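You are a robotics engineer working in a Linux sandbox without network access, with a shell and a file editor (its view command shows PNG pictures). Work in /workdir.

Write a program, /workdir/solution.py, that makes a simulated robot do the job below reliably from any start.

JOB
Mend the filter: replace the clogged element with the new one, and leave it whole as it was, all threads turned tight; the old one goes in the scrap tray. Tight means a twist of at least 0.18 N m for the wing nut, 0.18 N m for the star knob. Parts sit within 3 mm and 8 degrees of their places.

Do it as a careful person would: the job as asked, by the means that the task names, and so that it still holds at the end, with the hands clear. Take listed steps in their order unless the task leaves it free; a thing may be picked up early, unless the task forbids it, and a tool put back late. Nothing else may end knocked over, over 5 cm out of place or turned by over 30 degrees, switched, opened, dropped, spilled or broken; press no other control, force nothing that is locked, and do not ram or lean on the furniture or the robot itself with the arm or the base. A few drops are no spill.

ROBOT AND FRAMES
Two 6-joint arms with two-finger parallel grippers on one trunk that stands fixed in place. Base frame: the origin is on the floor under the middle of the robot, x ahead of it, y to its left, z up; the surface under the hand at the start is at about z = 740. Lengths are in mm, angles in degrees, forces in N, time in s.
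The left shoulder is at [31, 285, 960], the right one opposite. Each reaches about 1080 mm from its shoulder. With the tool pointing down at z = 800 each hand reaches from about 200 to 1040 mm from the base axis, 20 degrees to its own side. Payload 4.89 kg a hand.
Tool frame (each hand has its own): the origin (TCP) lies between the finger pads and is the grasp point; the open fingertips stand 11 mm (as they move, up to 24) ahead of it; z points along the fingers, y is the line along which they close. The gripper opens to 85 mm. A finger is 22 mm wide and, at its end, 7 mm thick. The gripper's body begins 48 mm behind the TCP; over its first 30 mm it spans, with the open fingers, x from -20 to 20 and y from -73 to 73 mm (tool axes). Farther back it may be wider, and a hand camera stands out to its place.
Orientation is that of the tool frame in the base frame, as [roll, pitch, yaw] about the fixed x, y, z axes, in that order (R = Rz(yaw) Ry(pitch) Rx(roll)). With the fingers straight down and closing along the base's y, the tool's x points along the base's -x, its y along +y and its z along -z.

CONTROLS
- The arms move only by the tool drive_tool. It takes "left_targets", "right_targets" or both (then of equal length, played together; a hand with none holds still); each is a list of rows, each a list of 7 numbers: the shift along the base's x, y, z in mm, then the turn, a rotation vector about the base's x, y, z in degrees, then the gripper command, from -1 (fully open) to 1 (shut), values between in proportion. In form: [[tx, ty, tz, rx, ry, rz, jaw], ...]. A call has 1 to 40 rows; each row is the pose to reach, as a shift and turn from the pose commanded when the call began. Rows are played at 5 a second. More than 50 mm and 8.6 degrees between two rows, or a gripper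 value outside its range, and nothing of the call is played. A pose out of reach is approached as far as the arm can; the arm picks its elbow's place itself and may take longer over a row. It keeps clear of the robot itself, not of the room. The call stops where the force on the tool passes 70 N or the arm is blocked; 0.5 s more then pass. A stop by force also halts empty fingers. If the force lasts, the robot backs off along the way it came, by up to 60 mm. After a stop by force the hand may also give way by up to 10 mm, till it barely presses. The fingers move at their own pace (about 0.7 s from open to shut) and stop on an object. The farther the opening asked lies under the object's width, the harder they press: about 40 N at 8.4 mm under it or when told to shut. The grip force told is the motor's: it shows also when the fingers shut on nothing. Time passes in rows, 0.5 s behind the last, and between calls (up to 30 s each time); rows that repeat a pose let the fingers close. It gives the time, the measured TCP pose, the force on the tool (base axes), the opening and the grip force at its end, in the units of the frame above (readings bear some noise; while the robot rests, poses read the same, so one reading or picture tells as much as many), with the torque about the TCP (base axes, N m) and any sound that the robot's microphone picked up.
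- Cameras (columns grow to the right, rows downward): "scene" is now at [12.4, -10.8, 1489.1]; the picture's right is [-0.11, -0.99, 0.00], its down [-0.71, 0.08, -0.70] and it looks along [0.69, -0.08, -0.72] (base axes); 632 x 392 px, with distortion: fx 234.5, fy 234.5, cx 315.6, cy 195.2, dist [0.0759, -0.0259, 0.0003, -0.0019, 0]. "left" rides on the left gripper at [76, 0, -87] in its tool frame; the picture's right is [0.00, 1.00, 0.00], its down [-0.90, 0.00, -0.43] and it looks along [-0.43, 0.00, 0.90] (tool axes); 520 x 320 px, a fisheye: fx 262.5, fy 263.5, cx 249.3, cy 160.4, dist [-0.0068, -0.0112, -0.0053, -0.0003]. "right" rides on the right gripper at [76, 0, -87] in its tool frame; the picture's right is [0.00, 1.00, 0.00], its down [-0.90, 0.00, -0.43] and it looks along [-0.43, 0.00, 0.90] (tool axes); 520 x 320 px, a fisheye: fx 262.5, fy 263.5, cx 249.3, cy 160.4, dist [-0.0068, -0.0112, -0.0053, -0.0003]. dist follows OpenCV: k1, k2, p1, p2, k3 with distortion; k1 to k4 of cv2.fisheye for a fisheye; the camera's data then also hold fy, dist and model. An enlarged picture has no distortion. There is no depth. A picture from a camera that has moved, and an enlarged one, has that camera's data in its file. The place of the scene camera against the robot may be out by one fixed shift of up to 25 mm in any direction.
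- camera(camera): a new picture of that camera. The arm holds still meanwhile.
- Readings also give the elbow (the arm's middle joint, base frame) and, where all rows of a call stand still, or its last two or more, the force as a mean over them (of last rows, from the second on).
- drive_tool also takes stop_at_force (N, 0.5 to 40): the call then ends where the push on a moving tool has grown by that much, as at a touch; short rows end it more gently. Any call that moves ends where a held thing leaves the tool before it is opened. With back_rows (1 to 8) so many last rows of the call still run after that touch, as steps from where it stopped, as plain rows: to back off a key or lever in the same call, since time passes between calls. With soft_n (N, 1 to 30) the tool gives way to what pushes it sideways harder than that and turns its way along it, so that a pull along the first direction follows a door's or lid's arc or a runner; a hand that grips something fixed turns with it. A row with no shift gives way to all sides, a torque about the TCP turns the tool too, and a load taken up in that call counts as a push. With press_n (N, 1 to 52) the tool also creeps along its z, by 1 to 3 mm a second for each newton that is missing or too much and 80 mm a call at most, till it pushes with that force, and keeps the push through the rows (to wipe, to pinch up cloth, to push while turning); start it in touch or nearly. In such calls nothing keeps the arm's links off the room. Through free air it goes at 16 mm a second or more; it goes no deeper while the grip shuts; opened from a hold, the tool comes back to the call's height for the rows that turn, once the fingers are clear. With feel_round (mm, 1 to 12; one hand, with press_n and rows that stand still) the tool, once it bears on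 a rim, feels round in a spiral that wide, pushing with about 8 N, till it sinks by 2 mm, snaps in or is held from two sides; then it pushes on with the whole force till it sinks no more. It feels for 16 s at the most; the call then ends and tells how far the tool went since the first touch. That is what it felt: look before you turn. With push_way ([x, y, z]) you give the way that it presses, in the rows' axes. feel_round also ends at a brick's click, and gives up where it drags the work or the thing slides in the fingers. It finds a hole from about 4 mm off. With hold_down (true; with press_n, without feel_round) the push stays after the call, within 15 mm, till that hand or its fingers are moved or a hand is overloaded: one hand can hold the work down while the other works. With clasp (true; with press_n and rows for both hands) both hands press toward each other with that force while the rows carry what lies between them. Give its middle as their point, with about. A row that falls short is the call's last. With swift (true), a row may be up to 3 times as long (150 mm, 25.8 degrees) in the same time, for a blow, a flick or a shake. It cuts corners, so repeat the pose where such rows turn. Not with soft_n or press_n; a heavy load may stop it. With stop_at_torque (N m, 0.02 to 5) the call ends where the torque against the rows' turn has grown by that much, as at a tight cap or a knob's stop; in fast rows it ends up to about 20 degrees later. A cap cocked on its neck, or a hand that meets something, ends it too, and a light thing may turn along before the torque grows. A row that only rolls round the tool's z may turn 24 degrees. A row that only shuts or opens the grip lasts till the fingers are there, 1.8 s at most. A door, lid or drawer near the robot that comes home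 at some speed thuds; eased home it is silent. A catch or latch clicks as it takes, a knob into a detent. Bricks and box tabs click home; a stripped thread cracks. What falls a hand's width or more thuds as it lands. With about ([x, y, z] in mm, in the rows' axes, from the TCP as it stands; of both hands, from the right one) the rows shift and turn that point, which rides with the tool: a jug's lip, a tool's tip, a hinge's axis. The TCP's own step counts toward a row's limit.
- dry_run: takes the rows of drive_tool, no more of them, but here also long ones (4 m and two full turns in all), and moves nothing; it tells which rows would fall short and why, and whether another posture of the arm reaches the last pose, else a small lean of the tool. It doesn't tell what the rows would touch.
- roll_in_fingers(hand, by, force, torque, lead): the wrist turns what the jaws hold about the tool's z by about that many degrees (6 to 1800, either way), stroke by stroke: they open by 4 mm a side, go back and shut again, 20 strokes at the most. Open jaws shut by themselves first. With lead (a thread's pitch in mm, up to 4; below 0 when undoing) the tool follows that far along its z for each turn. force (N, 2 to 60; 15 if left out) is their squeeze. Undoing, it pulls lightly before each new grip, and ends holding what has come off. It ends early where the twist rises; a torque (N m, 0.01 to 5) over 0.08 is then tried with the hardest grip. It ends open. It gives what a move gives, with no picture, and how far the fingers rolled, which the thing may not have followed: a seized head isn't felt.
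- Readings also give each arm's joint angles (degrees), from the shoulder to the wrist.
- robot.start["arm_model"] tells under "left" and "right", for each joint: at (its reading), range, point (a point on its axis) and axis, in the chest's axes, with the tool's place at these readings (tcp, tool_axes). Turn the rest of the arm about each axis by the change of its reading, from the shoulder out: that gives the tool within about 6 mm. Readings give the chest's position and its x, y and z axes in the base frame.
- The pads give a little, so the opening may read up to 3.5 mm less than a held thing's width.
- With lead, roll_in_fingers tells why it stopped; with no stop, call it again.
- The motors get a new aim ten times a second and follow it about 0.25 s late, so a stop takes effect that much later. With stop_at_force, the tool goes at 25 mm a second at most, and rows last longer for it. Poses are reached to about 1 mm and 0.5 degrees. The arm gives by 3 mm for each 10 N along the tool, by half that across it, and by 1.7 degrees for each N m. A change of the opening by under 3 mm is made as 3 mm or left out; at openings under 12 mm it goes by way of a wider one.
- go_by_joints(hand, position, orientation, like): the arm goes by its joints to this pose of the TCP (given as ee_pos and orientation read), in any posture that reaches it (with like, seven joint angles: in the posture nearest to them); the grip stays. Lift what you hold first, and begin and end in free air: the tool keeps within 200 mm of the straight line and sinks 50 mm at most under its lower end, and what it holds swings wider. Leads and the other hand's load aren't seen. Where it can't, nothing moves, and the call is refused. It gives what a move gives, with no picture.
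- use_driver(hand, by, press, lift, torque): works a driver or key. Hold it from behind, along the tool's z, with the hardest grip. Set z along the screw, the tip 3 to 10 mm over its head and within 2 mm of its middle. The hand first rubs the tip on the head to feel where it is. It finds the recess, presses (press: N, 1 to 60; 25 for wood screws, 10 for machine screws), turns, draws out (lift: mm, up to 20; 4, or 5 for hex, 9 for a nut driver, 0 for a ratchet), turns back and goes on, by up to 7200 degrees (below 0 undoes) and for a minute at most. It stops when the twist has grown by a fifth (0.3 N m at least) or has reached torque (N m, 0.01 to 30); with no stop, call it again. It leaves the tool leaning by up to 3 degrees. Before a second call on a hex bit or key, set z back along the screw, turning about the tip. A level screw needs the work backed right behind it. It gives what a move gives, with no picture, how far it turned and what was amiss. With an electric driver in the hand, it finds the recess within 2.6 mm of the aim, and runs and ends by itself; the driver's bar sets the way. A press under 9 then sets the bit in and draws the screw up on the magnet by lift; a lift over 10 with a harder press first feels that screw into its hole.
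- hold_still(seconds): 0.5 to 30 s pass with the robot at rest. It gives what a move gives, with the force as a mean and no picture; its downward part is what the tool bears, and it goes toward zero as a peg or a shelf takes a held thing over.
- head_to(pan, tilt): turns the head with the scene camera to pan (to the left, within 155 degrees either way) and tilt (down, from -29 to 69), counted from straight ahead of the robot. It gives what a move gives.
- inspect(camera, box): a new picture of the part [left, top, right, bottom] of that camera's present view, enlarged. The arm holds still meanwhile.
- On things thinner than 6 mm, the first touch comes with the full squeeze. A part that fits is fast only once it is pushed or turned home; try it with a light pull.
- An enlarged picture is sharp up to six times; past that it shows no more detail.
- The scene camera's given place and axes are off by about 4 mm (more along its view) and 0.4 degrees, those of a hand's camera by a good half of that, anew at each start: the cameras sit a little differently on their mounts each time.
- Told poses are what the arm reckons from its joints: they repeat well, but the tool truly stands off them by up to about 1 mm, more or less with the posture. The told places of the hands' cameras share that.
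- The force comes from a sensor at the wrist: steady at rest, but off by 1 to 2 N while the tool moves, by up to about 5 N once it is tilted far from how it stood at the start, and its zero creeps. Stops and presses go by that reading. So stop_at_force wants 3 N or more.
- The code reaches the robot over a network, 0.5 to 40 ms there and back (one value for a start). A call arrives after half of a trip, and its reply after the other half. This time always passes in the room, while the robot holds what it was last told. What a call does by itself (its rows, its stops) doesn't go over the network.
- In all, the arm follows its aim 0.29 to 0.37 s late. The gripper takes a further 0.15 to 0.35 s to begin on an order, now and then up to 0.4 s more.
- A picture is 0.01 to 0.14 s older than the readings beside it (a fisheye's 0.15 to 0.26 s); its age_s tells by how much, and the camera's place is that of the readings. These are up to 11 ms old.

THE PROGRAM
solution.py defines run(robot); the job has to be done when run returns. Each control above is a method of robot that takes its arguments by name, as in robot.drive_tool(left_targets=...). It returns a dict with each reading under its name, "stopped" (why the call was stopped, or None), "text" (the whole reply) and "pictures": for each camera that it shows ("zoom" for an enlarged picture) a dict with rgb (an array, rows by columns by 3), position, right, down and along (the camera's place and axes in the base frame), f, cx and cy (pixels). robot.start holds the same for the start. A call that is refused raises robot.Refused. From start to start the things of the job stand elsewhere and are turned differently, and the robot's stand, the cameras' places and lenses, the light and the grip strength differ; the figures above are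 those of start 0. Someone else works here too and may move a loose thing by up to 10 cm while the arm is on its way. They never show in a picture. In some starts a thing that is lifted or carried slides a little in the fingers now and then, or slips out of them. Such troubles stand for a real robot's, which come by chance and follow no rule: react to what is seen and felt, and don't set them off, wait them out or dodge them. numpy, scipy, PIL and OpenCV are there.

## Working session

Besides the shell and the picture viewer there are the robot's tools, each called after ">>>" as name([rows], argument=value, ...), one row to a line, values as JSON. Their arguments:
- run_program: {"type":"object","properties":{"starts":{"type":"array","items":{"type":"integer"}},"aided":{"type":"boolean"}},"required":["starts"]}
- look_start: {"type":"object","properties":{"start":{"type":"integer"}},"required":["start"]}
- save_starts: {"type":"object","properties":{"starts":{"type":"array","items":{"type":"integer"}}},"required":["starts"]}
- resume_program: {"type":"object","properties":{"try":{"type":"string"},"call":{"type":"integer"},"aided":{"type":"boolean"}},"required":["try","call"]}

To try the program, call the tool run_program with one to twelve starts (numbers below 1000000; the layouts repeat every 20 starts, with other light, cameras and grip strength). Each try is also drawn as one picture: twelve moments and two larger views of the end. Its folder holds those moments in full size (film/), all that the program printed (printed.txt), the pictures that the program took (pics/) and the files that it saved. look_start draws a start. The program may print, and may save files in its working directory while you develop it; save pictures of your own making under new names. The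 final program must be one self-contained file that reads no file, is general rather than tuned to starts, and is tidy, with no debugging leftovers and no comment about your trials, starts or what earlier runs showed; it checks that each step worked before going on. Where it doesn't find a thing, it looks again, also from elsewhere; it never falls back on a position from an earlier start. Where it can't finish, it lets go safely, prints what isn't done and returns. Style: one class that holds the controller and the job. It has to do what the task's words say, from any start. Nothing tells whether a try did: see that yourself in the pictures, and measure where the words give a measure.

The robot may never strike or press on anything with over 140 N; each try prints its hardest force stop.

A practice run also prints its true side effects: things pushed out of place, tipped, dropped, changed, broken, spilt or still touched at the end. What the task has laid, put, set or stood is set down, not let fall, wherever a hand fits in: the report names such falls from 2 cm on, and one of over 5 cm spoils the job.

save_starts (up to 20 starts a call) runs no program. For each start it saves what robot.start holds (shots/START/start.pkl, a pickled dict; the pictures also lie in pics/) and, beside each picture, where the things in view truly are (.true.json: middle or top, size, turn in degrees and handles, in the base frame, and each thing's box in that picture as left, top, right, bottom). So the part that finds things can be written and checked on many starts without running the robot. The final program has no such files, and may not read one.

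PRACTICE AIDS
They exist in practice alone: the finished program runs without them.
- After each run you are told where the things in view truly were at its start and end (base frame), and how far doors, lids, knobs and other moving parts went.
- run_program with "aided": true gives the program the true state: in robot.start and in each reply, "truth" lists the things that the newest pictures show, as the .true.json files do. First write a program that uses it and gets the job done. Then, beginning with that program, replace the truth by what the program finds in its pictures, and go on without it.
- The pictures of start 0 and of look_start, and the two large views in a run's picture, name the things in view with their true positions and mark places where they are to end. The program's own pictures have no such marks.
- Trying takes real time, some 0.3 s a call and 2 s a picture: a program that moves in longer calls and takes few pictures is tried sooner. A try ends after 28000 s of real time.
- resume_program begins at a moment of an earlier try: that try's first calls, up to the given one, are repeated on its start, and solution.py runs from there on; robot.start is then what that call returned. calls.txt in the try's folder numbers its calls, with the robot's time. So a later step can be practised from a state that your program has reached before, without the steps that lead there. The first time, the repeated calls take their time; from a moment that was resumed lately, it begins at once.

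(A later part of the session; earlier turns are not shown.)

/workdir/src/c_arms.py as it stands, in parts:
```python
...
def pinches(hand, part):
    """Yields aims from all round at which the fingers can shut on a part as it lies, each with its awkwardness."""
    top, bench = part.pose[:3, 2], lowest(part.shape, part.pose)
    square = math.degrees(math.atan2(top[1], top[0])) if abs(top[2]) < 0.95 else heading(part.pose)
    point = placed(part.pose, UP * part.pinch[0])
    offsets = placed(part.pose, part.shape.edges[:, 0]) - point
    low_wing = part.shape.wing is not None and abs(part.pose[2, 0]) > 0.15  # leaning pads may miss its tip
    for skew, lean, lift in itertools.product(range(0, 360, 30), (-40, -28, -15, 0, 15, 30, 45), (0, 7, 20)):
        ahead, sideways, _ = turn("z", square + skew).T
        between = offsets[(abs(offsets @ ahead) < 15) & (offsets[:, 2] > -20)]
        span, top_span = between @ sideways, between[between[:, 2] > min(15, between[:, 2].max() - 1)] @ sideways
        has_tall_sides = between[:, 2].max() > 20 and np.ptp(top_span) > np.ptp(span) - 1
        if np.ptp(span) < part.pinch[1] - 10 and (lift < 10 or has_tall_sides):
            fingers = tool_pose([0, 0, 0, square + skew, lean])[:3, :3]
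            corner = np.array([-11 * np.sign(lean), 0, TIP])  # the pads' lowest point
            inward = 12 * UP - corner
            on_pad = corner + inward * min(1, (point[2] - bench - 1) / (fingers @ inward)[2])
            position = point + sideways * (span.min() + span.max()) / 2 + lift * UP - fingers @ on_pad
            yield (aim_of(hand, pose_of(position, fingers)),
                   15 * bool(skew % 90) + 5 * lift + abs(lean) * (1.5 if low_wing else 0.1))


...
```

```bash
cd /workdir && sed -n 1,380p src/d_job.py
```

```text
# ---------------------------------------------------------------- the job

SEEN = 0.4  # the least score of a fit that is believed where a thing is expected
FOUND = 0.55  # and anywhere else, at first
MARGIN = 35.0  # kept between a travelling arm and all else
HOVER = 150.0  # fingertips and loads travel at least this high, above any loose thing that may have been moved
TIGHT = 0.44  # N m; well over what is asked, since a thread lets go at less than it was turned with
ATTEMPTS = 9


class FilterMender:
    """Works the two arms to change the filter's element."""

    def __init__(self, robot):
        self.robot = robot
        self.readings = dict(robot.start)
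        self.hands = [new_hand(side, robot.start) for side in ("left", "right")]
        self.main = None  # the hand that does the fine work on the stud
        self.views = [dict(robot.start["pictures"]["scene"])]
        self.fresh = {}  # each hand's wide view since the last move
        self.blocked = []  # places where a part did not go down
        self.upset = False  # a mishap has not been recovered from yet
        self.set_in_tray = False  # the clogged element has been set down there by hand
        self.attempt, self.dice = 0, np.random.default_rng(0)  # what keeps failing is tried in other ways
        self.axis = np.array([700.0, 0.0, 740.0])  # the stud's foot on the bench; a guess until it is found
        self.knob = new_part("star knob", KNOB, [("red", 18, 17)], seat=166, grip=31, width=32.5, opening=54,
                             pinch=(20, 56), falls=[(0, 58), (30, 62), (30, 90), (30, 179)],
                             period=60, pitch=1.0, travel=6.5)
        self.hood = new_part("hood", HOOD, [("dark", 80, 45)], seat=40, grip=135.5, width=34, opening=58,
                             pinch=(127, 56), falls=[(0, 90), (0, 137), (0, 179)], leans=(0, -12))
        self.nut = new_part("wing nut", NUT, [("yellow", 10, 12)], seat=120, grip=25.7, width=16, opening=50,
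                            pinch=(14, 58), falls=[(90, 124), (72, 90), (108, 90), (90, 179)],
                            period=180, pitch=1.25, travel=7.2)
        self.plate = new_part("retaining plate", PLATE, [], seat=99, grip=35, width=22, opening=48,
                              pinch=(6.5, 76), falls=[(0, 145), (0, 179)])
        self.old, self.new = (
            new_part(name, ELEMENT, [(tint, 42, 29)], seat=40, grip=63, width=58, opening=80,
                     pinch=(48, 80), falls=[(0, 90)], leans=(25, -25))
            for name, tint in (("clogged element", "dark"), ("new element", "orange")))
        self.tray = new_thing("scrap tray", TRAY, [("red", 15, 65)], period=180)
        self.dish, self.base = new_thing("dish", DISH), new_thing("base", BASE)
        self.leaflet = new_thing("leaflet", LEAFLET)
        self.parts = [self.knob, self.hood, self.nut, self.plate, self.old, self.new]
        self.things = self.parts + [self.tray, self.dish, self.base, self.leaflet]

    # ------------------------------------------------------------ driving

    def reading(self, hand, name):
        return np.array(self.readings[f"{hand.side}_{name}"], float)

    def tool(self, hand):
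        return pose_of(self.reading(hand, "ee_pos"), turn("xyz", self.reading(hand, "orientation")))

    def play(self, hand, aims, openings=None, **guard):
        """Drives a hand through aims in one call; gives whether the guard ended it."""
        poses = tool_pose(aims)
        openings = np.broadcast_to(hand.opening if openings is None else openings, len(aims))
        turns = Rotation.from_matrix(poses[:, :3, :3] @ hand.sent[:3, :3].T).as_rotvec(degrees=True)
        turns[:, 2] = np.unwrap(turns[:, 2], period=360)
        rows = np.column_stack([poses[:, :3, 3] - hand.sent[:3, 3], turns, 1 - 2 * openings / OPEN])
        targets = {f"{hand.side}_targets": rows.tolist()}
        forecast = self.robot.dry_run(**targets)["text"]
        if "fall short" in forecast:
            raise RuntimeError(forecast)
        reply = self.robot.drive_tool(**targets, **guard)
        self.readings.update(reply)
        self.fresh = {}
        hand.aim, hand.sent, hand.opening = np.array(aims[-1]), poses[-1], openings[-1]
        stop = reply["stopped"] or ("the arm fell short" if "out of reach" in reply["text"] else None)
        if stop is None:
            return False
        reached = aim_of(hand, self.tool(hand))
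        if guard and "asked" in stop:
            hand.aim = aim_with(hand.aim, reached[2], reached[3])
            hand.sent = tool_pose(hand.aim)
            return True
        hand.aim, hand.sent = reached, self.tool(hand)
        raise RuntimeError(stop)

    def follow(self, hand, aims):
        for chunk in np.array_split(aims, math.ceil(len(aims) / 22)):
            self.play(hand, chunk)
        hand.sent = self.tool(hand)

    def move(self, hand, corners):
        """Goes through free air by way of these aims, and comes to rest at the last."""
        legs = [[*steps_between(a, b), b] for a, b in zip([hand.aim, *corners], corners) if not np.allclose(a, b)]
        self.follow(hand, np.concatenate(legs + [[corners[-1]]]))

    def set_fingers(self, hand, opening):
        self.play(hand, [hand.aim] * 2, [hand.opening, opening])

    def lower(self, hand, z, step, force=5):
        """Goes straight down to z at the most; gives whether it touched something on the way."""
        aims = steps_between(hand.aim, aim_with(hand.aim, z), step)
        return any(self.play(hand, chunk, stop_at_force=force)
                   for chunk in np.array_split(aims, math.ceil(len(aims) / 40)))

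    def touch_down(self, hand, z, beyond):
        """Goes down to meet something at z; a touch well above that is tried again more firmly."""
        touched = self.lower(hand, z - beyond, 3.5)
        if touched and hand.aim[2] > z + 2.5:
            touched = self.lower(hand, z - beyond - 10, 3.5, force=12)
        return touched

    def rise(self, hand):
        """Goes straight back up to the height from which the hand came down."""
        if hand.aim[2] < hand.hover - 1:
            self.play(hand, [*steps_between(hand.aim, aim_with(hand.aim, hand.hover), 15)]
                      + [aim_with(hand.aim, hand.hover)] * 2)

    # ------------------------------------------------------------ planning

    def gauge(self, hand, other_aim, ignored=()):
        """A function that tells for aims how far the arm and its load stay off all else and the end of reach."""
        names = [thing.name for thing in (*ignored, hand.load) if thing]
        things = cKDTree(np.concatenate([np.zeros((1, 3))] + [
            placed(thing.pose, thing.shape.cloud) for thing in self.things
            if thing.pose is not None and thing.name not in names]))
        arm = cKDTree(arm_balls(self.other(hand), other_aim[None])[0][0])

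        def room(aims):
            middles, radii, spare = arm_balls(hand, np.array(aims))
            gaps = np.minimum(things.query(middles, distance_upper_bound=200)[0], arm.query(middles)[0] - 70)
            over_bench = (middles[..., 2] - radii)[:, radii > 25] - self.axis[2]
            return np.min([(gaps - radii).min(1), 4 * over_bench.min(1), spare], 0)

        return room

    def other(self, hand):
        return self.hands[hand is self.hands[0]]

    def travel(self, hand, goal):
        """Takes a hand to an aim along a clear way, with the other hand out of it."""
        other = self.other(hand)
        if goal is not hand.rest and not np.allclose(other.aim, other.rest):
            self.travel(other, other.rest)
        room = self.gauge(hand, other.aim)
        at_start, at_goal = room([hand.aim, goal])
        best, best_spare = None, -np.inf
        for way in routes(hand.aim, goal):
            aims = np.concatenate([steps_between(a, b, 15, 8) for a, b in zip(way, way[1:])])
            gone = np.cumsum(np.linalg.norm(np.diff(aims[:, :3], axis=0, prepend=[hand.aim[:3]]), axis=1))
            wanted = np.minimum(MARGIN, np.minimum(at_start + 0.3 * gone, at_goal + 0.3 * (gone[-1] - gone)))
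            gaps = room(aims)
            spare = (gaps - wanted).min()
            if spare > best_spare and gaps.min() > min(at_start - 3, 3):
                best, best_spare = way, spare
            if best_spare > -3:
                break
        if best is None or at_goal < 0:
            raise RuntimeError(f"the {hand.side} hand has no clear way")
        self.move(hand, best[1:])
        hand.hover = goal[2]

    def on_stud(self, place):
        return apart(place, self.axis) < 30

    def place_of(self, thing):
        """A thing's foot; or the bench under its middle, if it has fallen over."""
        if is_fallen(thing):
            return np.array([*placed(thing.pose, thing.shape.middle)[:2], self.axis[2]])
        return thing.pose[:3, 3]

    def hover_over(self, aim, place):
        """An aim raised so far that the hand, and a part it holds, are clear of what stands at a place."""
        level = self.axis[2] + (STUD + 15 if self.on_stud(place) else HOVER)
        return aim_with(aim, aim[2] + max(70, level - place[2]))

    def loose_parts(self):
        """The parts that are neither on the stud nor in a hand."""
        return [part for part in self.parts if part.pose is not None and not self.on_stud(part.pose[:3, 3])
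                and all(hand.load is not part for hand in self.hands)]

    def best_aim(self, hand, part, pose, grip, step):
        """The aim that holds a part at a pose, turned by steps to leave room if need be; and that room."""
        place = pose[:3, 3]
        ignored = [part] + [thing for thing in self.things if thing.pose is not None
                            and thing is not self.leaflet and apart(thing.pose[:3, 3], place) < 15]
        room = self.gauge(hand, self.other(hand).rest, ignored)
        unturned = wrap(heading(pose) - heading(tool_pose(aim_for(part, grip, place, 0)) @ grip), part.period or 360)
        turns = step * np.arange(-(360 // step), 360 // step + 1)
        aims = np.array([aim_for(part, grip, place, unturned + by) for by in turns])
        hovers = np.array([self.hover_over(aim, place) for aim in aims])
        rooms = np.min([room(aims), room((aims + hovers) / 2), room(hovers)], 0)
        best = np.argmax(np.minimum(rooms, 50) - 0.05 * abs(turns))
        return aims[best], rooms[best]

    def room_at(self, hand, part, place):
        """The room that a hand has to stand a part on a place, or to take it from there."""
        return max(self.best_aim(hand, part, pose_of(place), grip, 30)[1]
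                   for grip in ([hand.grip] if hand.load is part else part.grips))

    def best_grip(self, hand, part, *places):
        """The way to take a part that leaves a hand enough room where it is and at these places; and that room."""
        hand.opening = part.opening
        rooms = [min([self.best_aim(hand, part, part.pose, grip, part.period or 15)[1]]
                     + [self.best_aim(hand, part, pose_of(place), grip, 30)[1] for place in places])
                 for grip in part.grips]
        best = np.argmax(np.minimum(rooms, 40))
        return part.grips[best], rooms[best]

    def can_take(self, hand, part, *places):
        return not is_fallen(part) and self.best_grip(hand, part, *places)[1] > 4

    def best_pinch(self, part):
        """The hand and the aim with room to pinch a part from which it is best brought upright; or None."""
        options = []
        for hand in self.hands:
            hand.opening = part.pinch[1]
            room = self.gauge(hand, self.other(hand).rest, [part])
            for aim, awkwardness in (wall_pinches if is_mouth_up(part) else pinches)(hand, part):
                gap = room([aim_with(aim, aim[2] + by) for by in (0, 20, 50, 100, HOVER)]).min()
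                if gap > 2:
                    grip = np.linalg.inv(tool_pose(aim)) @ part.pose
                    tilt = tilt_of(tool_pose(aim_for(part, grip, self.axis, 0)) @ grip)
                    merit = 0.5 * min(gap, 30) + 12 * (hand is self.main) - awkwardness - tilt
                    options.append((merit + self.dice.uniform(0, 6 * self.attempt), hand, aim))
        return max(options, key=lambda option: option[0])[1:] if options else None

    def free_place(self, part, hands):
        """An open place on the bench near the filter, where these hands can set a part down and take it."""
        others = np.concatenate([placed(thing.pose, thing.shape.cloud) for thing in self.things
                                 if thing.pose is not None and thing is not part] + self.blocked[-2:])
        places = self.axis + np.concatenate([ring(radius, 0, 36) for radius in (170, 200, 230, 280)])
        gaps = cKDTree(others[:, :2]).query(places[:, :2])[0] - part.shape.radius
        reaches = np.array([np.linalg.norm(places - hand.shoulder, axis=1) for hand in hands])
        stretch = (0.05 * abs(reaches - 650) + 0.4 * np.maximum(reaches - 850, 0)).mean(0)
        merit = (np.minimum(gaps, 80) - 0.15 * np.linalg.norm(places - self.axis, axis=1) - stretch
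                 - 0.3 * np.maximum(520 - places[:, 0], 0))  # well in from the bench's near edge
        for least, i in itertools.product((20, 5), np.argsort(-merit)):
            if gaps[i] > 25 and all(self.room_at(hand, part, places[i]) > least for hand in hands):
                return places[i]
        raise RuntimeError(f"there is no room to set the {part.name} down")

    # ------------------------------------------------------------ looking

    def picture(self, hand, point=None, size=0):
        """A picture of a hand's camera; enlarged round a point, if one is given."""
        tool = self.tool(hand)
        if point is None:
            pic = self.robot.camera(camera=hand.side)["pictures"][hand.side]
        else:
            point = placed(np.linalg.inv(tool), point)
            half = np.clip(hand.lens["f"] * size / math.dist(point, hand.lens["position"]), 40, 150)
            middle = np.clip(project(hand.lens, point), half, np.array(hand.lens["rgb"].shape[1::-1]) - half)
            box = np.concatenate([middle - half, middle + half]).astype(int).tolist()
            pic = self.robot.inspect(camera=hand.side, box=box)["pictures"]["zoom"]
        pic = moved(pic, tool @ hand.mount @ np.linalg.inv(tool))
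        return dict(pic, tool=tool, opening=self.reading(hand, "width"))

    def view(self, hand):
        if hand.side not in self.fresh:
            self.fresh[hand.side] = self.picture(hand)
            self.views.append(self.fresh[hand.side])
        return self.fresh[hand.side]

    def match(self, hand, thing, place, spread, least=SEEN):
        """The pose of a thing near a place, as a hand's camera shows it; None if it isn't there."""
        shape = thing.shape
        pic = self.picture(hand, place + shape.middle, shape.size + spread[0])
        shifts = [*spread[:2], max(spread[2], 5)]
        guesses = (askew_poses if spread[3] else standing_poses)(thing, place)
        pose, score = fit(pic, shape, guesses, [*shifts, *spread[3:], 18 if thing.period else 0])
        if thing.lost and not self.on_stud(place):
            last = [thing.pose] if apart(self.place_of(thing), place) < 20 else []
            lying, lying_score = fit(pic, shape, lying_poses(thing, place) + last, [*shifts, 11, 11, 18])
            if lying_score > 1.05 * score:
                pose, score = lying, lying_score
        if score < least or thing.lost and shape is ELEMENT and is_clean(pic, pose) != (thing is self.new):
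            return None
        if not spread[2]:  # the height is known better than the picture tells it
            sight = placed(pose, shape.middle) - pic["position"]
            pose[:3, 3] += sight * (place[2] - min(lowest(shape, pose), pose[2, 3])) / sight[2]
        return pose

    def hand_over(self, place, heights):
        """Takes a free hand over a place, at the first of these heights with room; gives it, or None."""
        hands = sorted(self.hands, key=lambda hand: (hand is not self.main, apart(hand.shoulder, place)))
        for lean, height, hand in itertools.product((0, -25), heights, hands):
            aim = np.array([*place[:2], self.axis[2] + height, facing(hand, place) if lean else 0, lean])
            if not hand.load and aim[0] > 330 and self.gauge(hand, self.other(hand).rest)([aim])[0] > MARGIN:
                hand.opening = OPEN
                self.travel(hand, aim)
                return hand
        return None

    def viewpoints(self, centre):
        """Yields the hands where they are, then one that has gone to each of many places round a centre."""
        yield from sorted(self.hands, key=lambda hand: math.dist(hand.aim[:3], centre))
        for by in [(0, 0, 0), *ring(170, 0, 4), *ring(340, 0, 6)]:
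            hand = self.hand_over(centre + by, [420] if self.leaflet.pose is None else [280, 380])
            if hand:
                yield hand

    def is_plausible(self, thing, middle, view):
        """Whether a thing's middle could be seen at a point: within reach, neither in nor behind a bigger thing."""
        shape = thing.shape
        others = [other for other in self.things if other.pose is not None and other.name != thing.name
                  and other.shape.radius > 0.9 * shape.radius and other is not self.base
                  and not (thing is self.old and other is self.tray)]
        sight = cKDTree(np.linspace(middle, view["position"], 150)[4:])
        for other in others:
            least = 0 if other is self.leaflet else 0.7 * other.shape.radius + 0.4 * shape.radius
            if apart(middle, self.place_of(other)) < least:
                return False
            if sight.query(placed(other.pose, other.shape.cloud))[0].min() < 10:
                return False
        return (middle[0] > 300 and min(apart(middle, hand.shoulder) for hand in self.hands) < 1040
                and in_view(view, middle + shape.middle))

    def search(self, thing, height=0):
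        """Finds a thing that is on the bench, or at a height over it; first round its last place."""
        shape, known, tried = thing.shape, thing.pose is not None, []
        centre = self.place_of(thing) if known else self.axis
        spread = max(25, 0.55 * shape.size)
        for hand in self.viewpoints(centre):
            view = self.view(hand)
            places = sorted(sightings(view, thing, self.axis + UP * height, 600), key=lambda place: (
                sum(apart(place, other) < 20 for other in tried) > 1, known and apart(place, centre) > 130))
            for place in itertools.islice((p for p in places if self.is_plausible(thing, p + shape.middle, view)), 3):
                tried.append(place)
                pose = self.match(hand, thing, place, [spread, spread, 0, 0, 0], FOUND - 0.015 * self.attempt)
                if (pose is not None and self.is_plausible(thing, placed(pose, shape.middle), view)
                        and all(apart(pose[:3, 3], missed) > 10 for missed in thing.missed_at)):
                    thing.pose = pose
                    return
        thing.missed_at = []
        raise RuntimeError(f"the {thing.name} is not to be seen")

    def examine(self, hand, part):
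        """Measures a part anew from close over its place."""
        place = self.place_of(part)
        pose = self.match(hand, part, place, [4, 4, 9, 0, 0] if self.on_stud(place) else [14, 14, 0, 0, 0])
        if pose is None and self.on_stud(place):
            pose = self.match(hand, part, place, [14, 14, 16, 9, 9], FOUND - 0.01 * self.attempt)
        if pose is None:
            part.lost = True
            raise RuntimeError(f"the {part.name} is not where it was")
        part.pose, part.missed_at = pose, []

    def expect_on_stud(self, part):
        part.pose, part.lost = pose_of(self.axis + UP * (part.seat + part.travel)), False

    def locate(self, part):
        """Finds a lost part. A sighting that a close look doesn't bear out is passed over next time."""
        last_pose = part.pose
        try:
            self.search(part)
            part.missed_at.append(part.pose[:3, 3])
            heights = max(part.shape.height + 90, HOVER + TIP) + np.arange(0, 240, 70)
            hand = self.hand_over(self.place_of(part) + [50, 0, 0], heights)  # the camera nearly over it
            if hand is None:
                raise RuntimeError(f"the {part.name} seems to be out of reach")
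            self.examine(hand, part)
        except RuntimeError:
            part.pose = last_pose
            if self.on_stud(last_pose[:3, 3]) and not part.missed_at:
                self.expect_on_stud(part)
            raise

    def check_grip(self, hand):
        """Measures how the load lies in the fingers, in which it may have slid or tipped."""
        part, tool = hand.load, self.tool(hand)
        if not self.holds(hand, hand.width):
            raise RuntimeError(f"the {part.name} has left the hand")
        shape, twist, last = part.shape, 14 if part.period else 0, tool @ hand.grip
        pic = self.picture(hand, placed(last, shape.middle), shape.size + 12)
        guesses = [last @ pose_of([0, 0, 0], turn("z", by)) for by in {0, -1.5 * twist, 1.5 * twist}]
        level, level_score = fit(pic, shape, guesses, [0, 1.5, 14, 0, 0, twist], turn("z", heading(tool)))
        guesses = [level] + [nudged(shape, last, tool[:3, :3], np.array([0, 0, 0, 0, by, 0])) for by in (-25, 0, 25)]
        tipped, tipped_score = fit(pic, shape, guesses, [8, 1, 8, 0, 15, twist], tool[:3, :3])
        pose, score = (tipped, tipped_score) if tipped_score > 1.06 * level_score else (level, level_score)
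        if score > SEEN:
            hand.grip = np.linalg.inv(tool) @ pose
            if tilt_of(pose) > 15:
                raise RuntimeError(f"the {part.name} has tipped in the fingers")
```

```bash
cd /workdir && sed -n 380,750p src/d_job.py
```

```text
    # ------------------------------------------------------------ getting ready

    def place_filter(self, axis):
        self.axis = np.array(axis)
        self.dish.pose, self.base.pose = pose_of(axis), pose_of(axis)
        for part in self.parts:
            if part is not self.new:
                part.pose = pose_of(self.axis + UP * part.seat)

    def survey(self):
        """Finds the filter, the leaflet that stands in the arms' way, the new element and the tray."""
        if self.base.pose is None:
            whole = new_thing("filter", HOOD, [("red", 145, 17), ("dark", 80, 45)])
            self.search(whole, self.hood.seat)
            self.place_filter(whole.pose[:3, 3] - UP * self.hood.seat)
        for hand in self.hands:
            self.view(hand)
        for hand in itertools.islice(self.viewpoints(self.axis), 1, 5):
            self.view(hand)
            pose, _ = best_stance(LEAFLET, self.views, self.axis, 600, 15, np.arange(-180, 180, 7.5))
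            pose, score = best_stance(LEAFLET, self.views, pose[:3, 3], 24, 4, heading(pose) + np.arange(-8, 9))
            if score > 0.3:
                self.leaflet.pose = pose
                break
        self.search(self.new)
        self.search(self.tray)
        self.main = max(self.hands, key=self.fitness)

    def fitness(self, hand):
        """How well a hand is placed to work on the filter, and then to get the new element."""
        at_filter = self.best_grip(hand, self.knob)[1]
        at_new = self.best_grip(hand, self.new, self.old.pose[:3, 3])[1]
        return at_filter > 15, at_new > 15, min(at_filter, 2 * at_new)

    def calibrate(self):
        """Feels the knob's height and views it from all round, to learn where the stud and the camera are."""
        hand, knob = self.main, self.knob
        top = self.axis + UP * (knob.seat + KNOB.height)
        hand.opening, hand.mount = OPEN, np.eye(4)
        self.travel(hand, np.array([*top + 80 * UP, facing(hand, top), 0]))
        pose = self.match(hand, knob, top - UP * KNOB.height, [20, 20, 0, 0, 0])
        if pose is None:
            raise RuntimeError("the knob is not on the hood")
        top[:2] = pose[:2, 3]
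        hand.opening = 0
        self.move(hand, [np.array([*top + 45 * UP, *hand.aim[3:]])])
        if not self.touch_down(hand, top[2] + TIP, 20):
            raise RuntimeError("the knob is not felt")
        top[2] = hand.aim[2] - TIP
        self.rise(hand)
        hand.opening = OPEN
        sights, views = [], []
        for height, by in (80, 0), (80, -120), (20, -120), (20, 0), (20, 120), (80, 120):
            self.move(hand, [np.array([*top + height * UP, facing(hand, top) + by, 0])])
            if height > 50:
                views.append(self.picture(hand, self.axis, 110))
            pose = self.match(hand, knob, top - UP * KNOB.height, [10, 10, 8, 0, 0])
            if pose is not None:
                sights.append((self.tool(hand), placed(np.linalg.inv(self.tool(hand)) @ pose, UP * KNOB.height)))
        if len(sights) < 5:
            raise RuntimeError("the knob is not seen well")

        def mount(x):
            rotation = turn("xyz", x[3:6])
            return pose_of(x[:3] + (np.eye(3) - rotation) @ hand.lens["position"], rotation)

        def misses(x):
            return np.concatenate([(placed(tool @ mount(x), seen) - top - [*x[6:], 0]) / 0.3 for tool, seen in sights]
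                                  + [x[:3] / 3, x[3:6] / 0.3])

        x = least_squares(misses, np.zeros(8), loss="soft_l1").x
        hand.mount = mount(x)
        self.place_filter(top + [*x[6:], -knob.seat - KNOB.height])
        self.base.pose = pose_of(self.axis, turn("z", nozzle_heading(views, self.axis)))

    # ------------------------------------------------------------ threads

    def roll(self, hand, yaw, swing, **guard):
        aims = steps_between(hand.aim, aim_with(hand.aim, yaw=yaw), swing=swing)
        return self.play(hand, aims, **guard)

    def regrip(self, hand, part, aim):
        """Lets a part on the stud go, rolls the wrist back and grips it again at an aim."""
        level = aim_with(aim, yaw=hand.aim[3])
        back = steps_between(level, aim, swing=23.5)
        self.play(hand, [level, level, *back, aim, aim], [0] + [part.opening] * (len(back) + 2) + [0])
        if not self.holds(hand, part.width):
            raise RuntimeError(f"the {part.name} is not between the fingers")

    def is_caught(self, hand, z, zero):
        """Whether a thread holds the gripped part down against a light pull from a height, straight up the stud."""
        give = 0.15 * (self.reading(hand, "force") - zero)
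        self.play(hand, [aim_with(hand.aim + [*give, 0, 0], z + 3.5)] * 4)
        return (self.reading(hand, "force") - zero)[2] < -3

    def unscrew(self, hand, part, zero):
        """Undoes a gripped part stroke by stroke, till it comes away with a pull."""
        start, ahead = hand.aim, facing(hand, hand.aim)
        z, highest = start[2], start[2] + self.axis[2] + part.seat + part.travel - part.pose[2, 3]
        for _ in range(round((part.travel / part.pitch + 4) * 360 / part.stroke)):
            if not self.is_caught(hand, z, zero) or z > highest - part.pitch / 2:
                if not self.play(hand, steps_between(hand.aim, aim_with(hand.aim, z + 12), 1.5), stop_at_force=8):
                    return
            back = (hand.aim[3] - ahead + ROLL + 1) // part.period * part.period
            self.regrip(hand, part, aim_with(start, z, hand.aim[3] - back))
            z = min(z + part.pitch * (ahead + ROLL - hand.aim[3]) / 360, highest)
            if self.roll(hand, ahead + ROLL, 23.5, stop_at_torque=1.3):
                break
        raise RuntimeError(f"the {part.name} does not come off")

    def screw(self, hand, part, zero, slack):
        """Runs a part that rests on its thread down to its seat, and tightens it by small steps."""
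        start, end = hand.aim, facing(hand, hand.aim) - ROLL
        z, deepest = start[2], aim_for(part, part.grips[0], self.axis + UP * part.seat, 0)[2]
        caught = seated = False
        for _ in range(round((part.travel / part.pitch + 5) * 360 / part.stroke)):
            lead = part.pitch * (hand.aim[3] - end) / 360
            if not caught:
                self.play(hand, [aim_with(hand.aim, z - 2)])
            seated = seated or self.roll(hand, end, 9, stop_at_torque=0.1)
            twist = self.reading(hand, "wrist_torque")[2] - slack
            while seated and twist < TIGHT and hand.aim[3] > end + 1:
                self.roll(hand, max(hand.aim[3] - np.clip((TIGHT - twist) / 0.03, 3, 8), end), 8)
                twist = self.reading(hand, "wrist_torque")[2] - slack
            if twist >= TIGHT:
                return
            seated = twist > 0.07
            caught = caught or self.is_caught(hand, z, zero)
            z = max(z - caught * lead, deepest)
            self.regrip(hand, part, aim_with(start, z, end + part.stroke))
        raise RuntimeError(f"the {part.name} does not tighten")

    # ------------------------------------------------------------ handling

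    def holds(self, hand, width):
        return abs(self.reading(hand, "width") - width) < 5 and self.reading(hand, "grasp_force") > 5

    def reach_down(self, hand, part, z, short):
        """Lowers the open fingers round a part; they may end a little short of z."""
        if self.lower(hand, z, 5) and self.lower(hand, z, 5, force=9) and hand.aim[2] > z + short:
            raise RuntimeError(f"the fingers met something on their way to the {part.name}")

    def grasp(self, hand, part, grip):
        """Shuts the fingers on a part where it is seen to be; gives the force and twist read just before."""
        step = part.period or 15
        hand.opening = part.opening
        aim, _ = self.best_aim(hand, part, part.pose, grip, step)
        self.travel(hand, self.hover_over(aim, part.pose[:3, 3]))
        self.examine(hand, part)
        if is_fallen(part):
            raise RuntimeError(f"the {part.name} has fallen over")
        aim, room = self.best_aim(hand, part, part.pose, grip, step)
        if room < 1:
            raise RuntimeError(f"there is no room to take the {part.name}")
        self.travel(hand, aim_with(aim, hand.aim[2]))
        self.reach_down(hand, part, aim[2], 3)
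        place, part.lost = part.pose[:3, 3], False
        if not self.on_stud(place):
            self.examine(hand, part)
            if apart(part.pose[:3, 3], place) > 4:
                raise RuntimeError(f"the {part.name} has moved")
        zero, slack = self.reading(hand, "force"), self.reading(hand, "wrist_torque")[2]
        self.set_fingers(hand, 0)
        if not self.holds(hand, part.width):
            part.lost = True
            raise RuntimeError(f"the fingers missed the {part.name}")
        return zero, slack

    def lift(self, hand, part, grip):
        hand.load, hand.grip, hand.width = part, grip, self.reading(hand, "width")
        self.rise(hand)

    def take(self, hand, part, *places):
        """Lifts a standing part clear, held so that it can be put on these places."""
        zero, _ = self.grasp(hand, part, self.best_grip(hand, part, *places)[0])
        grip = np.linalg.inv(self.tool(hand)) @ part.pose
        if part.pitch and self.on_stud(part.pose[:3, 3]):
            self.unscrew(hand, part, zero)
        self.lift(hand, part, grip)

    def pinch(self, hand, aim, part):
        """Lifts a part clear however it lies."""
        self.travel(hand, aim_with(aim, aim[2] + HOVER))
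        self.reach_down(hand, part, aim[2], 8)
        self.set_fingers(hand, 0)
        if self.reading(hand, "width") < 2.5:
            raise RuntimeError(f"the fingers missed the {part.name}")
        self.lift(hand, part, np.linalg.inv(self.tool(hand)) @ part.pose)

    def carry(self, hand, place):
        """Takes the load over a place; gives the aim at which it will rest there."""
        aim, _ = self.best_aim(hand, hand.load, pose_of(place), hand.grip, 15)
        self.travel(hand, self.hover_over(aim, place))
        return aim

    def let_go(self, hand, pose, opening):
        part, hand.load = hand.load, None
        part.pose = pose
        self.set_fingers(hand, opening)
        if is_fallen(part):  # a finger may be inside it
            self.move(hand, [hand.aim - [*35 * hand.sent[:3, 2], 0, 0]])
        self.rise(hand)

    def put(self, hand, place):
        """Sets the load down upright on a place; lets go only once it is felt and seen to stand there."""
        part = hand.load
        yaw = self.carry(hand, place)[3]
        self.check_grip(hand)
        aim = aim_for(part, hand.grip, place, yaw)
        self.move(hand, [self.hover_over(aim, place)])
        hand.hover = hand.aim[2]
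        doubt = 3 if self.on_stud(place) else 10  # of the height at which it is seen to stand
        touched = self.touch_down(hand, aim[2], doubt + 5)
        self.check_grip(hand)
        pose = self.tool(hand) @ hand.grip
        if not touched or pose[2, 3] > place[2] + doubt:
            raise RuntimeError(f"the {part.name} does not go down on its place")
        self.let_go(hand, pose_of([*pose[:2, 3], place[2]], turn("z", heading(pose))), part.opening)
        self.examine(hand, part)

    def lay_down(self, hand):
        """Lays the load on an open place, as upright as its grip allows, to be looked at and taken anew."""
        part = hand.load
        place = self.free_place(part, [hand])
        z = self.carry(hand, place)[2]
        if self.touch_down(hand, z, 20) and hand.aim[2] > z + 20:
            self.blocked.append(place[None])
            raise RuntimeError(f"something is under the {part.name}")
        part.lost = True
        self.let_go(hand, self.tool(hand) @ hand.grip, max(part.opening, part.pinch[1]))

    def bring_out(self, part, taker):
        """Moves a part to an open place where a hand can take it; gives whether it could be got hold of."""
        for hand in self.main, self.other(self.main):
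            if self.can_take(hand, part):
                self.take(hand, part)
                self.put(hand, self.free_place(part, [hand, taker]))
                return True
        pinch = self.best_pinch(part) if is_fallen(part) or not self.on_stud(part.pose[:3, 3]) else None
        if pinch:
            self.pinch(*pinch, part)
            self.lay_down(pinch[0])
        return bool(pinch)

    def make_room(self, part):
        """Moves the nearest loose part away from one that can't be got hold of."""
        place = self.place_of(part)
        near = [other for other in self.loose_parts() if other is not part and apart(self.place_of(other), place) < 160]
        for other in sorted(near, key=lambda other: apart(self.place_of(other), place) - other.shape.height):
            self.locate(other)
            if self.bring_out(other, self.main):
                return
        raise RuntimeError(f"there is no room to get hold of the {part.name}")

    def fetch(self, hand, part, *places):
        """Gets a part into a hand; first stands it up or brings it into the open if need be."""
        for _ in range(6):
            if part.lost:
                self.locate(part)
            if self.can_take(hand, part, *places):
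                return self.take(hand, part, *places)
            if not self.bring_out(part, hand):
                self.make_room(part)
        raise RuntimeError(f"the {part.name} does not stand where it can be taken")

    # ------------------------------------------------------------ the steps

    def remove(self, part):
        self.fetch(self.main, part)
        self.put(self.main, self.free_place(part, [self.main]))

    def is_scrapped(self, part):
        """Looks whether a part is in the tray."""
        self.search(self.tray)
        if part.lost:
            self.locate(part)
        return apart(self.tray.pose[:3, 3], self.place_of(part)) < 55

    def scrap(self, part):
        """Sets a part down in the tray. If it has fallen in, it is taken up again if it can be."""
        if self.is_scrapped(part) and (self.set_in_tray or self.attempt == ATTEMPTS - 1):
            return
        place, self.set_in_tray = self.tray.pose[:3, 3] + UP * TRAY_FLOOR, False

        def merit(hand):
            direct = 0 if is_fallen(part) else self.best_grip(hand, part, place)[1]
            return self.room_at(hand, part, place) > 4, min(direct, 40)

        hand = max(self.main, self.other(self.main), key=merit)
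        self.fetch(hand, part, place)
        self.put(hand, place)
        self.set_in_tray = True
        if not self.is_scrapped(part):
            raise RuntimeError(f"the {part.name} is not in the tray")

    def check_scrap(self, part):
        part.lost = True
        self.scrap(part)

    def install(self, part):
        hand, seat = self.main, self.axis + UP * part.seat
        self.fetch(hand, part, seat)
        self.put(hand, seat + UP * part.travel)
        if part.pitch:
            self.screw(hand, part, *self.grasp(hand, part, part.grips[0]))
            self.set_fingers(hand, part.opening)
            self.rise(hand)
            self.examine(hand, part)
        if math.dist(part.pose[:3, 3], seat) > (2.8 if part.pitch else 4.5):
            raise RuntimeError(f"the {part.name} is not on its seat")

    def recover(self):
        """Brings the hands up clear after a mishap, looks where the loose parts are now, and frees the hands."""
        for hand in self.hands:
            if hand.load and not self.holds(hand, hand.width):
                part, hand.load = hand.load, None
                part.pose = pose_of([*placed(self.tool(hand), hand.grip[:3, 3])[:2], self.axis[2]])
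                if apart(part.pose[:3, 3], self.axis) < 90:
                    self.expect_on_stud(part)
            if not hand.load and hand.opening == 0:
                self.set_fingers(hand, min(OPEN, max(self.reading(hand, "width") + 25, 60)))
            self.rise(hand)
        for part in self.loose_parts():
            part.lost = True
            with contextlib.suppress(RuntimeError):
                self.search(part)
        for hand in self.hands:
            if hand.load:
                self.lay_down(hand)
        self.upset = False

    def persist(self, action, *parts):
        """Tries an action until it works; gives whether it did."""
        for self.attempt in range(ATTEMPTS):
            try:
                if self.upset:
                    self.recover()
                action(*parts)
                return True
            except (RuntimeError, self.robot.Refused) as trouble:
                print("trouble:", trouble)
                self.upset = True
        return False

    def withdraw(self):
        for hand in self.hands:
            self.travel(hand, hand.rest)

    def run(self):
        covers = [self.knob, self.hood, self.nut, self.plate]
        steps = [("find the things", self.survey), ("measure the filter", self.calibrate)]
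        steps += [(f"take the {part.name} off", self.remove, part) for part in covers]
        steps += [("put the clogged element in the tray", self.scrap, self.old)]
        steps += [(f"fit the {part.name}", self.install, part) for part in [self.new, *reversed(covers)]]
        steps += [("see that the clogged element is still in the tray", self.check_scrap, self.old)]
        while steps and self.persist(*steps[0][1:]):
            print("done:", steps.pop(0)[0])
        if not self.persist(self.withdraw):
            steps.append(("take the hands clear",))
        print("not done: " + "; ".join(step[0] for step in steps) if steps else "The filter is mended.")


def run(robot):
    FilterMender(robot).run()
```

```bash
cd /workdir && python3 - <<'EOF'
p='src/c_arms.py'
s=open(p).read()
old='''        span, top_span = between @ sideways, between[between[:, 2] > min(15, between[:, 2].max() - 1)] @ sideways
        has_tall_sides = between[:, 2].max() > 20 and np.ptp(top_span) > np.ptp(span) - 1
'''
new='''        span, heights = between @ sideways, between[:, 2]
        has_tall_sides = heights.max() > 20 and np.ptp(span[heights > 15]) > np.ptp(span) - 1  # may be held higher up
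'''
assert old in s
open(p,'w').write(s.replace(old,new))
EOF
python3 dev/build.py clean && awk 'length>120' solution.py | wc -l && python3 -m pyflakes solution.py 2>&1 | head; python3 -c "import ast;ast.parse(open('solution.py').read())"; grep -n "open(\|pickle\|truth\|DEBUG\|imwrite" solution.py; diff sol_058.py solution.py; cp solution.py sol_063.py; rm -rf src_v7; cp -r src src_v7; sed -n 1,330p solution.py
```

```text
1343 lines
0
python3.13: No module named pyflakes
575c575
<     for skew, lean, lift in itertools.product(range(0, 360, 30), (-40, -28, -15, 0, 15, 30, 45), (0, 7)):
---
>     for skew, lean, lift in itertools.product(range(0, 360, 30), (-40, -28, -15, 0, 15, 30, 45), (0, 7, 20)):
577,578c577,580
<         span = offsets[(abs(offsets @ ahead) < 15) & (offsets[:, 2] > -20)] @ sideways
<         if np.ptp(span) < part.pinch[1] - 10:
---
>         between = offsets[(abs(offsets @ ahead) < 15) & (offsets[:, 2] > -20)]
>         span, heights = between @ sideways, between[:, 2]
>         has_tall_sides = heights.max() > 20 and np.ptp(span[heights > 15]) > np.ptp(span) - 1  # may be held higher up
>         if np.ptp(span) < part.pinch[1] - 10 and (lift < 10 or has_tall_sides):
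620a623
>         self.set_in_tray = False  # the clogged element has been set down there by hand
1255c1258,1259
<         if self.is_scrapped(part):
---
>         """Sets a part down in the tray. If it has fallen in, it is taken up again if it can be."""
>         if self.is_scrapped(part) and (self.set_in_tray or self.attempt == ATTEMPTS - 1):
1257c1261
<         place = self.tray.pose[:3, 3] + UP * TRAY_FLOOR
---
>         place, self.set_in_tray = self.tray.pose[:3, 3] + UP * TRAY_FLOOR, False
1265a1270
>         self.set_in_tray = True
"""Mend the filter: take it apart, scrap the clogged element, fit the new one and screw it together.

Lengths are in mm and angles in degrees. A pose is a 4 x 4 matrix in the base frame; a part's origin is
the middle of its foot. An aim is a tool pose as (x, y, z, yaw, lean): at yaw and lean 0 the fingers
point down with the camera on the robot's side, and a lean tips the hand's body away from its camera.
"""

import contextlib
import itertools
import math
from types import SimpleNamespace

import cv2
import numpy as np
from scipy.optimize import least_squares
from scipy.spatial import cKDTree
from scipy.spatial.transform import Rotation

UP = np.array([0.0, 0.0, 1.0])
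TIP = 24.0  # the fingertips, ahead of the TCP


# ---------------------------------------------------------------- poses

def turn(axes, degrees):
    return Rotation.from_euler(axes, degrees, degrees=True).as_matrix()


def pose_of(position, rotation=np.eye(3)):
    pose = np.zeros(np.broadcast_shapes(np.shape(position)[:-1], rotation.shape[:-2]) + (4, 4))
    pose[..., :3, :3], pose[..., :3, 3], pose[..., 3, 3] = rotation, position, 1
    return pose


def placed(pose, points):
    """Points of a thing's own frame, for one pose of it or for each of many."""
    origin = pose[:3, 3] if pose.ndim == 2 else pose[:, None, :3, 3]
    return points @ np.swapaxes(pose[..., :3, :3], -1, -2) + origin


def tool_pose(aim):
    aim = np.asarray(aim, float)
    return pose_of(aim[..., :3], turn("yz", aim[..., [4, 3]]) * [-1, 1, -1])


def aim_with(aim, z=None, yaw=None):
    return np.array([aim[0], aim[1], aim[2] if z is None else z, aim[3] if yaw is None else yaw, aim[4]])


def steps_between(a, b, shift=45.0, swing=7.0):
    count = math.ceil(max(1, math.dist(a[:3], b[:3]) / shift, math.dist(a[3:], b[3:]) / swing))
    return a + np.outer(np.arange(1, count + 1) / count, b - a)


def wrap(angle, period=360):
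    return (angle + period / 2) % period - period / 2


def heading(pose):
    return math.degrees(math.atan2(-pose[0, 1], pose[1, 1]))


def tilt_of(pose):
    return math.degrees(math.acos(np.clip(pose[2, 2], -1, 1)))


def apart(a, b):
    return math.dist(a[:2], b[:2])


def ring(radius, z, count):
    angle = np.linspace(0, 2 * np.pi, count, endpoint=False)
    return np.stack([radius * np.cos(angle), radius * np.sin(angle), np.full(count, float(z))], -1)


def grid(centre, reach, step):
    offsets = np.arange(-reach, reach + 1e-6, step)
    return np.stack(np.meshgrid(offsets, offsets, [0.0], indexing="ij"), -1)[:, :, 0] + centre


# ---------------------------------------------------------------- shapes

def edges_along(corners, spacing):
    """Pairs of close points along a line of straight edges: a point, and which way the edge runs."""
    pairs = []
    for a, b in zip(np.array(corners[:-1], float), np.array(corners[1:], float)):
        length = np.linalg.norm(b - a)
        count = max(1, round(length / spacing))
        points = a + np.outer((np.arange(count) + 0.5) / count, b - a)
        pairs.append(np.stack([points, points + 0.2 * (b - a) / length], 1))
    return np.concatenate(pairs)


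def rectangle(x0, x1, y, z):
    return [(x0, -y, z), (x1, -y, z), (x1, y, z), (x0, y, z), (x0, -y, z)]


def lobe_depth(points, lobes):
    """How far a star's six lobes stand out from its mean radius at these points."""
    x, y, z = np.moveaxis(points, -1, 0)
    return lobes * np.cos(6 * np.arctan2(y, x)) * (np.hypot(x, y) > 11)


def section_image(corners):
    """A shape's section, drawn a little thin at ten pixels to the millimetre."""
    image = cv2.fillPoly(np.zeros((1300, 500), np.uint8), [np.int32(np.array(corners) * 10 + 5)], 1)
    return cv2.erode(image, np.ones((3, 3), np.uint8))


def turned_shape(profile, rims, lobes=0.0, wing=None):
    """A part turned from a profile of (radius, height), with the rims on it that show as edges."""
    radius, height = np.max(profile + (wing or []), 0) + [lobes, 0]
    edges = []
    for r, z in rims:
        points = ring(r, z, round(8 * math.sqrt(r) * (1.5 if lobes else 1)))
        pairs = np.stack([points, points @ turn("z", 1).T], 1)
        edges.append(pairs + pairs * [1, 1, 0] * lobe_depth(pairs, lobes)[..., None] / r)
    for side in (-1, 1) if wing else ():
        edges += [edges_along([(side * r, y, z) for r, z in wing], 2.5) for y in (-2, 2)]
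        edges += [edges_along([(side * r, -2, z), (side * r, 2, z)], 2) for r, z in wing[1:-1]]
    walls = [(a, b) for a, b in zip(profile, profile[1:]) if b[1] - a[1] > 5 and not (lobes and a[0] > 11)]
    skin = edges_along([(r, 0, z) for r, z in profile + (wing or [])], 12)[:, 0]
    cloud = np.concatenate([ring(r + lobes, z, 3 + int(r / 2)) for r, _, z in skin])
    return SimpleNamespace(edges=np.concatenate(edges), walls=walls, lobes=lobes, radius=radius, height=height,
                           body=section_image(profile), wing=section_image(wing) if wing else None,
                           middle=UP * height / 2, size=math.hypot(radius, height / 2), cloud=cloud)


def flat_shape(lines, faces, spacing):
    """A thing given by lines of straight edges, and by faces as (corner, side, other side)."""
    cloud = np.concatenate([[np.add(corner, np.multiply(a, u) + np.multiply(b, v))
                             for u in np.linspace(0, 1, 2 + int(np.linalg.norm(a) / 14))
                             for v in np.linspace(0, 1, 2 + int(np.linalg.norm(b) / 14))]
                            for corner, a, b in faces])
    radius, height = np.hypot(cloud[:, 0], cloud[:, 1]).max(), cloud[:, 2].max()
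    return SimpleNamespace(edges=np.concatenate([edges_along(line, spacing) for line in lines]), body=None,
                           radius=radius, height=height, middle=UP * height / 2,
                           size=math.hypot(radius, height / 2), cloud=cloud)


def inside(shape, points):
    def within(section, r):
        return section[np.clip(points[..., 2] * 10 + 5.5, 0, 1299).astype(int),
                       np.clip(r * 10 + 5.5, 0, 499).astype(int)] > 0

    solid = within(shape.body, np.hypot(points[..., 0], points[..., 1]) - lobe_depth(points, shape.lobes))
    if shape.wing is not None:
        solid |= within(shape.wing, abs(points[..., 0])) & (abs(points[..., 1]) < 1.85)
    return solid


def outline(shape, eye):
    """The edges and the sides of a shape that are seen from a point in its own frame."""
    if shape.body is None:
        return shape.edges
    edges = [shape.edges]
    for (r0, z0), (r1, z1) in shape.walls:
        cosine = (r0 + (r1 - r0) / (z1 - z0) * (eye[2] - z0)) / max(math.hypot(*eye[:2]), 1e-6)
        for side in (-1, 1) if abs(cosine) < 1 else ():
            way = turn("z", math.degrees(math.atan2(eye[1], eye[0]) + side * math.acos(cosine)))[:, 0]
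            edges.append(edges_along([way * r0 + UP * z0, way * r1 + UP * z1], 3 + r0 / 8))
    edges = np.concatenate(edges)
    rays = eye - edges[:, 0]
    rays /= np.linalg.norm(rays, axis=1, keepdims=True)
    steps = np.geomspace(0.8, 2 * shape.size, 50)
    return edges[~inside(shape, edges[:, :1] + steps[:, None] * rays[:, None]).any(1)]


# ---------------------------------------------------------------- pictures

def project(pic, points):
    """Pixels of base-frame points; far outside the picture for points behind the camera."""
    axes = np.array([pic["right"], pic["down"], pic["along"]], np.float32)
    x, y, z = np.moveaxis((points - pic["position"]).astype(np.float32) @ axes.T, -1, 0)
    r = np.maximum(np.hypot(x, y), 1e-6)
    k = [float(v) for v in pic.get("dist", [])]
    if pic.get("model") == "fisheye":
        angle = np.arctan2(r, z)
        a2 = np.minimum(angle * angle, 1.5)
        gain = angle * (1 + a2 * (k[0] + a2 * (k[1] + a2 * (k[2] + a2 * k[3])))) / r
    else:
        gain = 1 / np.maximum(z, 1e-3 * r)
        if k:
            r2 = np.minimum((r * gain) ** 2, 3.0)
            gain = gain * (1 + r2 * (k[0] + r2 * k[1]))
    return np.stack([pic["cx"] + pic["f"] * gain * x, pic["cy"] + pic.get("fy", pic["f"]) * gain * y], -1)


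def moved(pic, change):
    """A picture whose camera's place is changed by a rigid motion."""
    axes = {name: change[:3, :3] @ pic[name] for name in ("right", "down", "along")}
    return dict(pic, position=placed(change, pic["position"]), **axes)


def sample(image, pixels):
    """Bilinear values of an image at pixels of any shape; zero outside."""
    flat = np.clip(pixels.reshape(-1, 2), -9, 9999).astype(np.float32)
    count = len(flat)
    values = cv2.remap(image, np.resize(flat, (-(-count // 512), 512, 2)), None, cv2.INTER_LINEAR)
    return values.reshape((-1,) + image.shape[2:])[:count].reshape(pixels.shape[:-1] + image.shape[2:])


def in_view(pic, points):
    """Whether points lie in the picture and clear of the fingers of the hand that took it."""
    pixels = project(pic, points)
    seen = ((pixels > 2) & (pixels < np.array(pic["rgb"].shape[1::-1]) - 3)).all(-1)
    if "tool" in pic:
        to_tool = np.linalg.inv(pic["tool"])
        eye = placed(to_tool, pic["position"])
        rays = placed(to_tool, points) - eye
        length = np.linalg.norm(rays, axis=-1, keepdims=True)
        steps = np.arange(60, 180, 3.0)
        x, y, z = np.moveaxis(eye + (rays / length)[..., None, :] * steps[:, None], -1, 0)
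        depth = abs(y) - pic["opening"] / 2
        finger = (abs(x) < np.where(z < -18, 20, 12)) & (z < TIP) & (depth < 10 + TIP - z)
        seen &= ~(finger & ((depth > 0.3) | (z < -45)) & (steps < length - 1)).any(-1)
    return seen


def edge_strength(pic, blur, pixels, normals):
    """How much more the picture changes along the normals than square to them."""
    if ("edges", blur) not in pic:
        level = cv2.GaussianBlur(np.sqrt(pic["rgb"].astype(np.float32) / 255 + 0.02), (0, 0), blur)
        gx = cv2.Sobel(level, cv2.CV_32F, 1, 0, scale=blur / 8)
        gy = cv2.Sobel(level, cv2.CV_32F, 0, 1, scale=blur / 8)
        pic["edges", blur] = np.dstack([(gx * gx).mean(2), (gx * gy).mean(2), (gy * gy).mean(2)])
    xx, xy, yy = np.moveaxis(sample(pic["edges", blur], pixels), -1, 0)
    nx, ny = normals[..., 0], normals[..., 1]
    normal = xx * nx * nx + 2 * xy * nx * ny + yy * ny * ny
    return np.sqrt(np.maximum(normal - 3 * (xx + yy - normal), 0))


def across(pic, edges):
    """Pixels of edge points, and the edges' unit normals in the picture."""
    pixels = project(pic, edges)
    along = pixels[..., 1, :] - pixels[..., 0, :]
    along /= np.maximum(np.hypot(along[..., :1], along[..., 1:]), 1e-9)
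    return pixels[..., 0, :], along[..., ::-1] * np.float32([-1, 1])


def edge_score(pic, blur, edges):
    """From 0 to 1: how well the picture shows these edges."""
    strength = edge_strength(pic, blur, *across(pic, edges))
    return (strength / (strength + 0.012)).mean(-1)


def nearest_edges(pic, pixels, normals, reach):
    """How far along each normal the next edge of the picture lies, and how clear it is."""
    offsets = np.arange(-reach, reach + 0.1, 0.5)
    strength = edge_strength(pic, 1.2, pixels[:, None] + offsets[:, None] * normals[:, None], normals[:, None])
    before, here, after = strength[:, :-2], strength[:, 1:-1], strength[:, 2:]
    clear = here / (here + 0.012) * (here >= before) * (here > after) * np.exp(-(offsets[1:-1] / reach) ** 2)
    peak = offsets[1:-1] + np.clip(0.25 * (before - after) / np.minimum(before - 2 * here + after, -1e-9), -0.3, 0.3)
    best = np.arange(len(pixels)), clear.argmax(1)
    return peak[best], clear[best]


def seen_edges(pic, shape, pose):
    edges = outline(shape, placed(np.linalg.inv(pose), pic["position"]))
    return edges[in_view(pic, placed(pose, edges[:, 0]))]


def nudged(shape, pose, axes, change):
    """Poses shifted along the axes, and turned about them through the shape's middle."""
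    middle = placed(pose, shape.middle)
    rotation = Rotation.from_rotvec(change[..., 3:] @ axes.T, degrees=True).as_matrix()
    return pose_of(middle + change[..., :3] @ axes.T + rotation @ (pose[:3, 3] - middle), rotation @ pose[:3, :3])


def rough_fit(pic, shape, guess, spread, axes):
    """Breeds poses round a guess in ever sharper views; gives the best with its score."""
    edges = seen_edges(pic, shape, guess)
    if len(edges) < 20:
        return guess, 0.0
    points = edges[np.linspace(0, len(edges) - 1, min(len(edges), 110)).astype(int)].reshape(-1, 3)
    size = pic["f"] * shape.size / np.linalg.norm(placed(guess, shape.middle) - pic["position"])
    rng = np.random.default_rng(0)
    crowd = rng.uniform(-1, 1, (1500, 6)) * spread * np.sqrt(rng.random((1500, 1)))
    for blur in np.repeat(np.maximum(1.2, np.round(size / np.array([18, 30, 50, 90]))), 2):
        poses = nudged(shape, guess, axes, crowd)
        scores = edge_score(pic, blur, placed(poses, points).reshape(len(crowd), -1, 2, 3))
        order = np.argsort(-scores)[:30]
        a, b, c = crowd[order][rng.integers(30, size=(3, 400))]
        brood = a + 0.5 * (b - c) + rng.normal(size=a.shape) * spread * blur / size
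        crowd = np.vstack([crowd[order], np.clip(brood, -1.3 * spread, 1.3 * spread)])
    return poses[order[0]], scores[order[0]]


def fine_fit(pic, shape, pose, spread, axes):
    """Draws a shape's edges onto the nearest ones of the picture; gives the pose and its score."""
    free = np.eye(6)[spread > 0]
    for reach in (5, 4, 3, 2):
        edges = seen_edges(pic, shape, pose)
        if len(edges) < 20:
            return pose, 0.0
        pixels, normals = across(pic, placed(pose, edges))
        offsets, clear = nearest_edges(pic, pixels, normals, reach)
        slopes = np.stack([((project(pic, placed(nudged(shape, pose, axes, 0.1 * way), edges[:, 0])) - pixels)
                            * normals).sum(1) / 0.1 for way in free], 1)
        change = np.zeros(len(free))
        for _ in range(5):
            weights = clear ** 2 / (1 + ((slopes @ change - offsets) / (reach / 4)) ** 2)
            change = np.linalg.solve((slopes.T * weights) @ slopes + np.diag(2 / (free @ spread) ** 2),
                                     (slopes.T * weights) @ offsets)
        pose = nudged(shape, pose, axes, change @ free)
    pixels, normals = across(pic, placed(pose, edges))
    strength = edge_strength(pic, 1.2, pixels, normals)
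    rarity = 1 / (3 + ((normals @ normals.T) ** 8).sum(1))  # so that one straight rim doesn't pass for a whole part
    return pose, np.average(strength / (strength + 0.012), weights=rarity)


def fit(pic, shape, guesses, spread, axes=np.eye(3)):
    """The best pose of a shape near any of the guesses, and its score from 0 to 1.

    spread says how far it may be from them: three shifts along the axes and three turns about them.
    """
    spread = np.array(spread, float)
    rough = sorted((rough_fit(pic, shape, guess, spread, axes) for guess in guesses), key=lambda r: -r[1])
    return max((fine_fit(pic, shape, pose, spread, axes) for pose, _ in rough[:3]), key=lambda r: r[1])


# ---------------------------------------------------------------- the things

STUD = 179.0  # the stud's tip, over the bench
TRAY_FLOOR = 4.0

KNOB = turned_shape(
    [(3.3, 0), (9, 0), (9, 14), (15.5, 14), (16.46, 15.1), (16.46, 24.1), (14.73, 26), (0, 26), (0, 14), (3.3, 14)],
    [(3.3, 0), (9, 0), (16.46, 15.1), (16.46, 24.1), (14.73, 26)], lobes=1.92)
HOOD = turned_shape(
```

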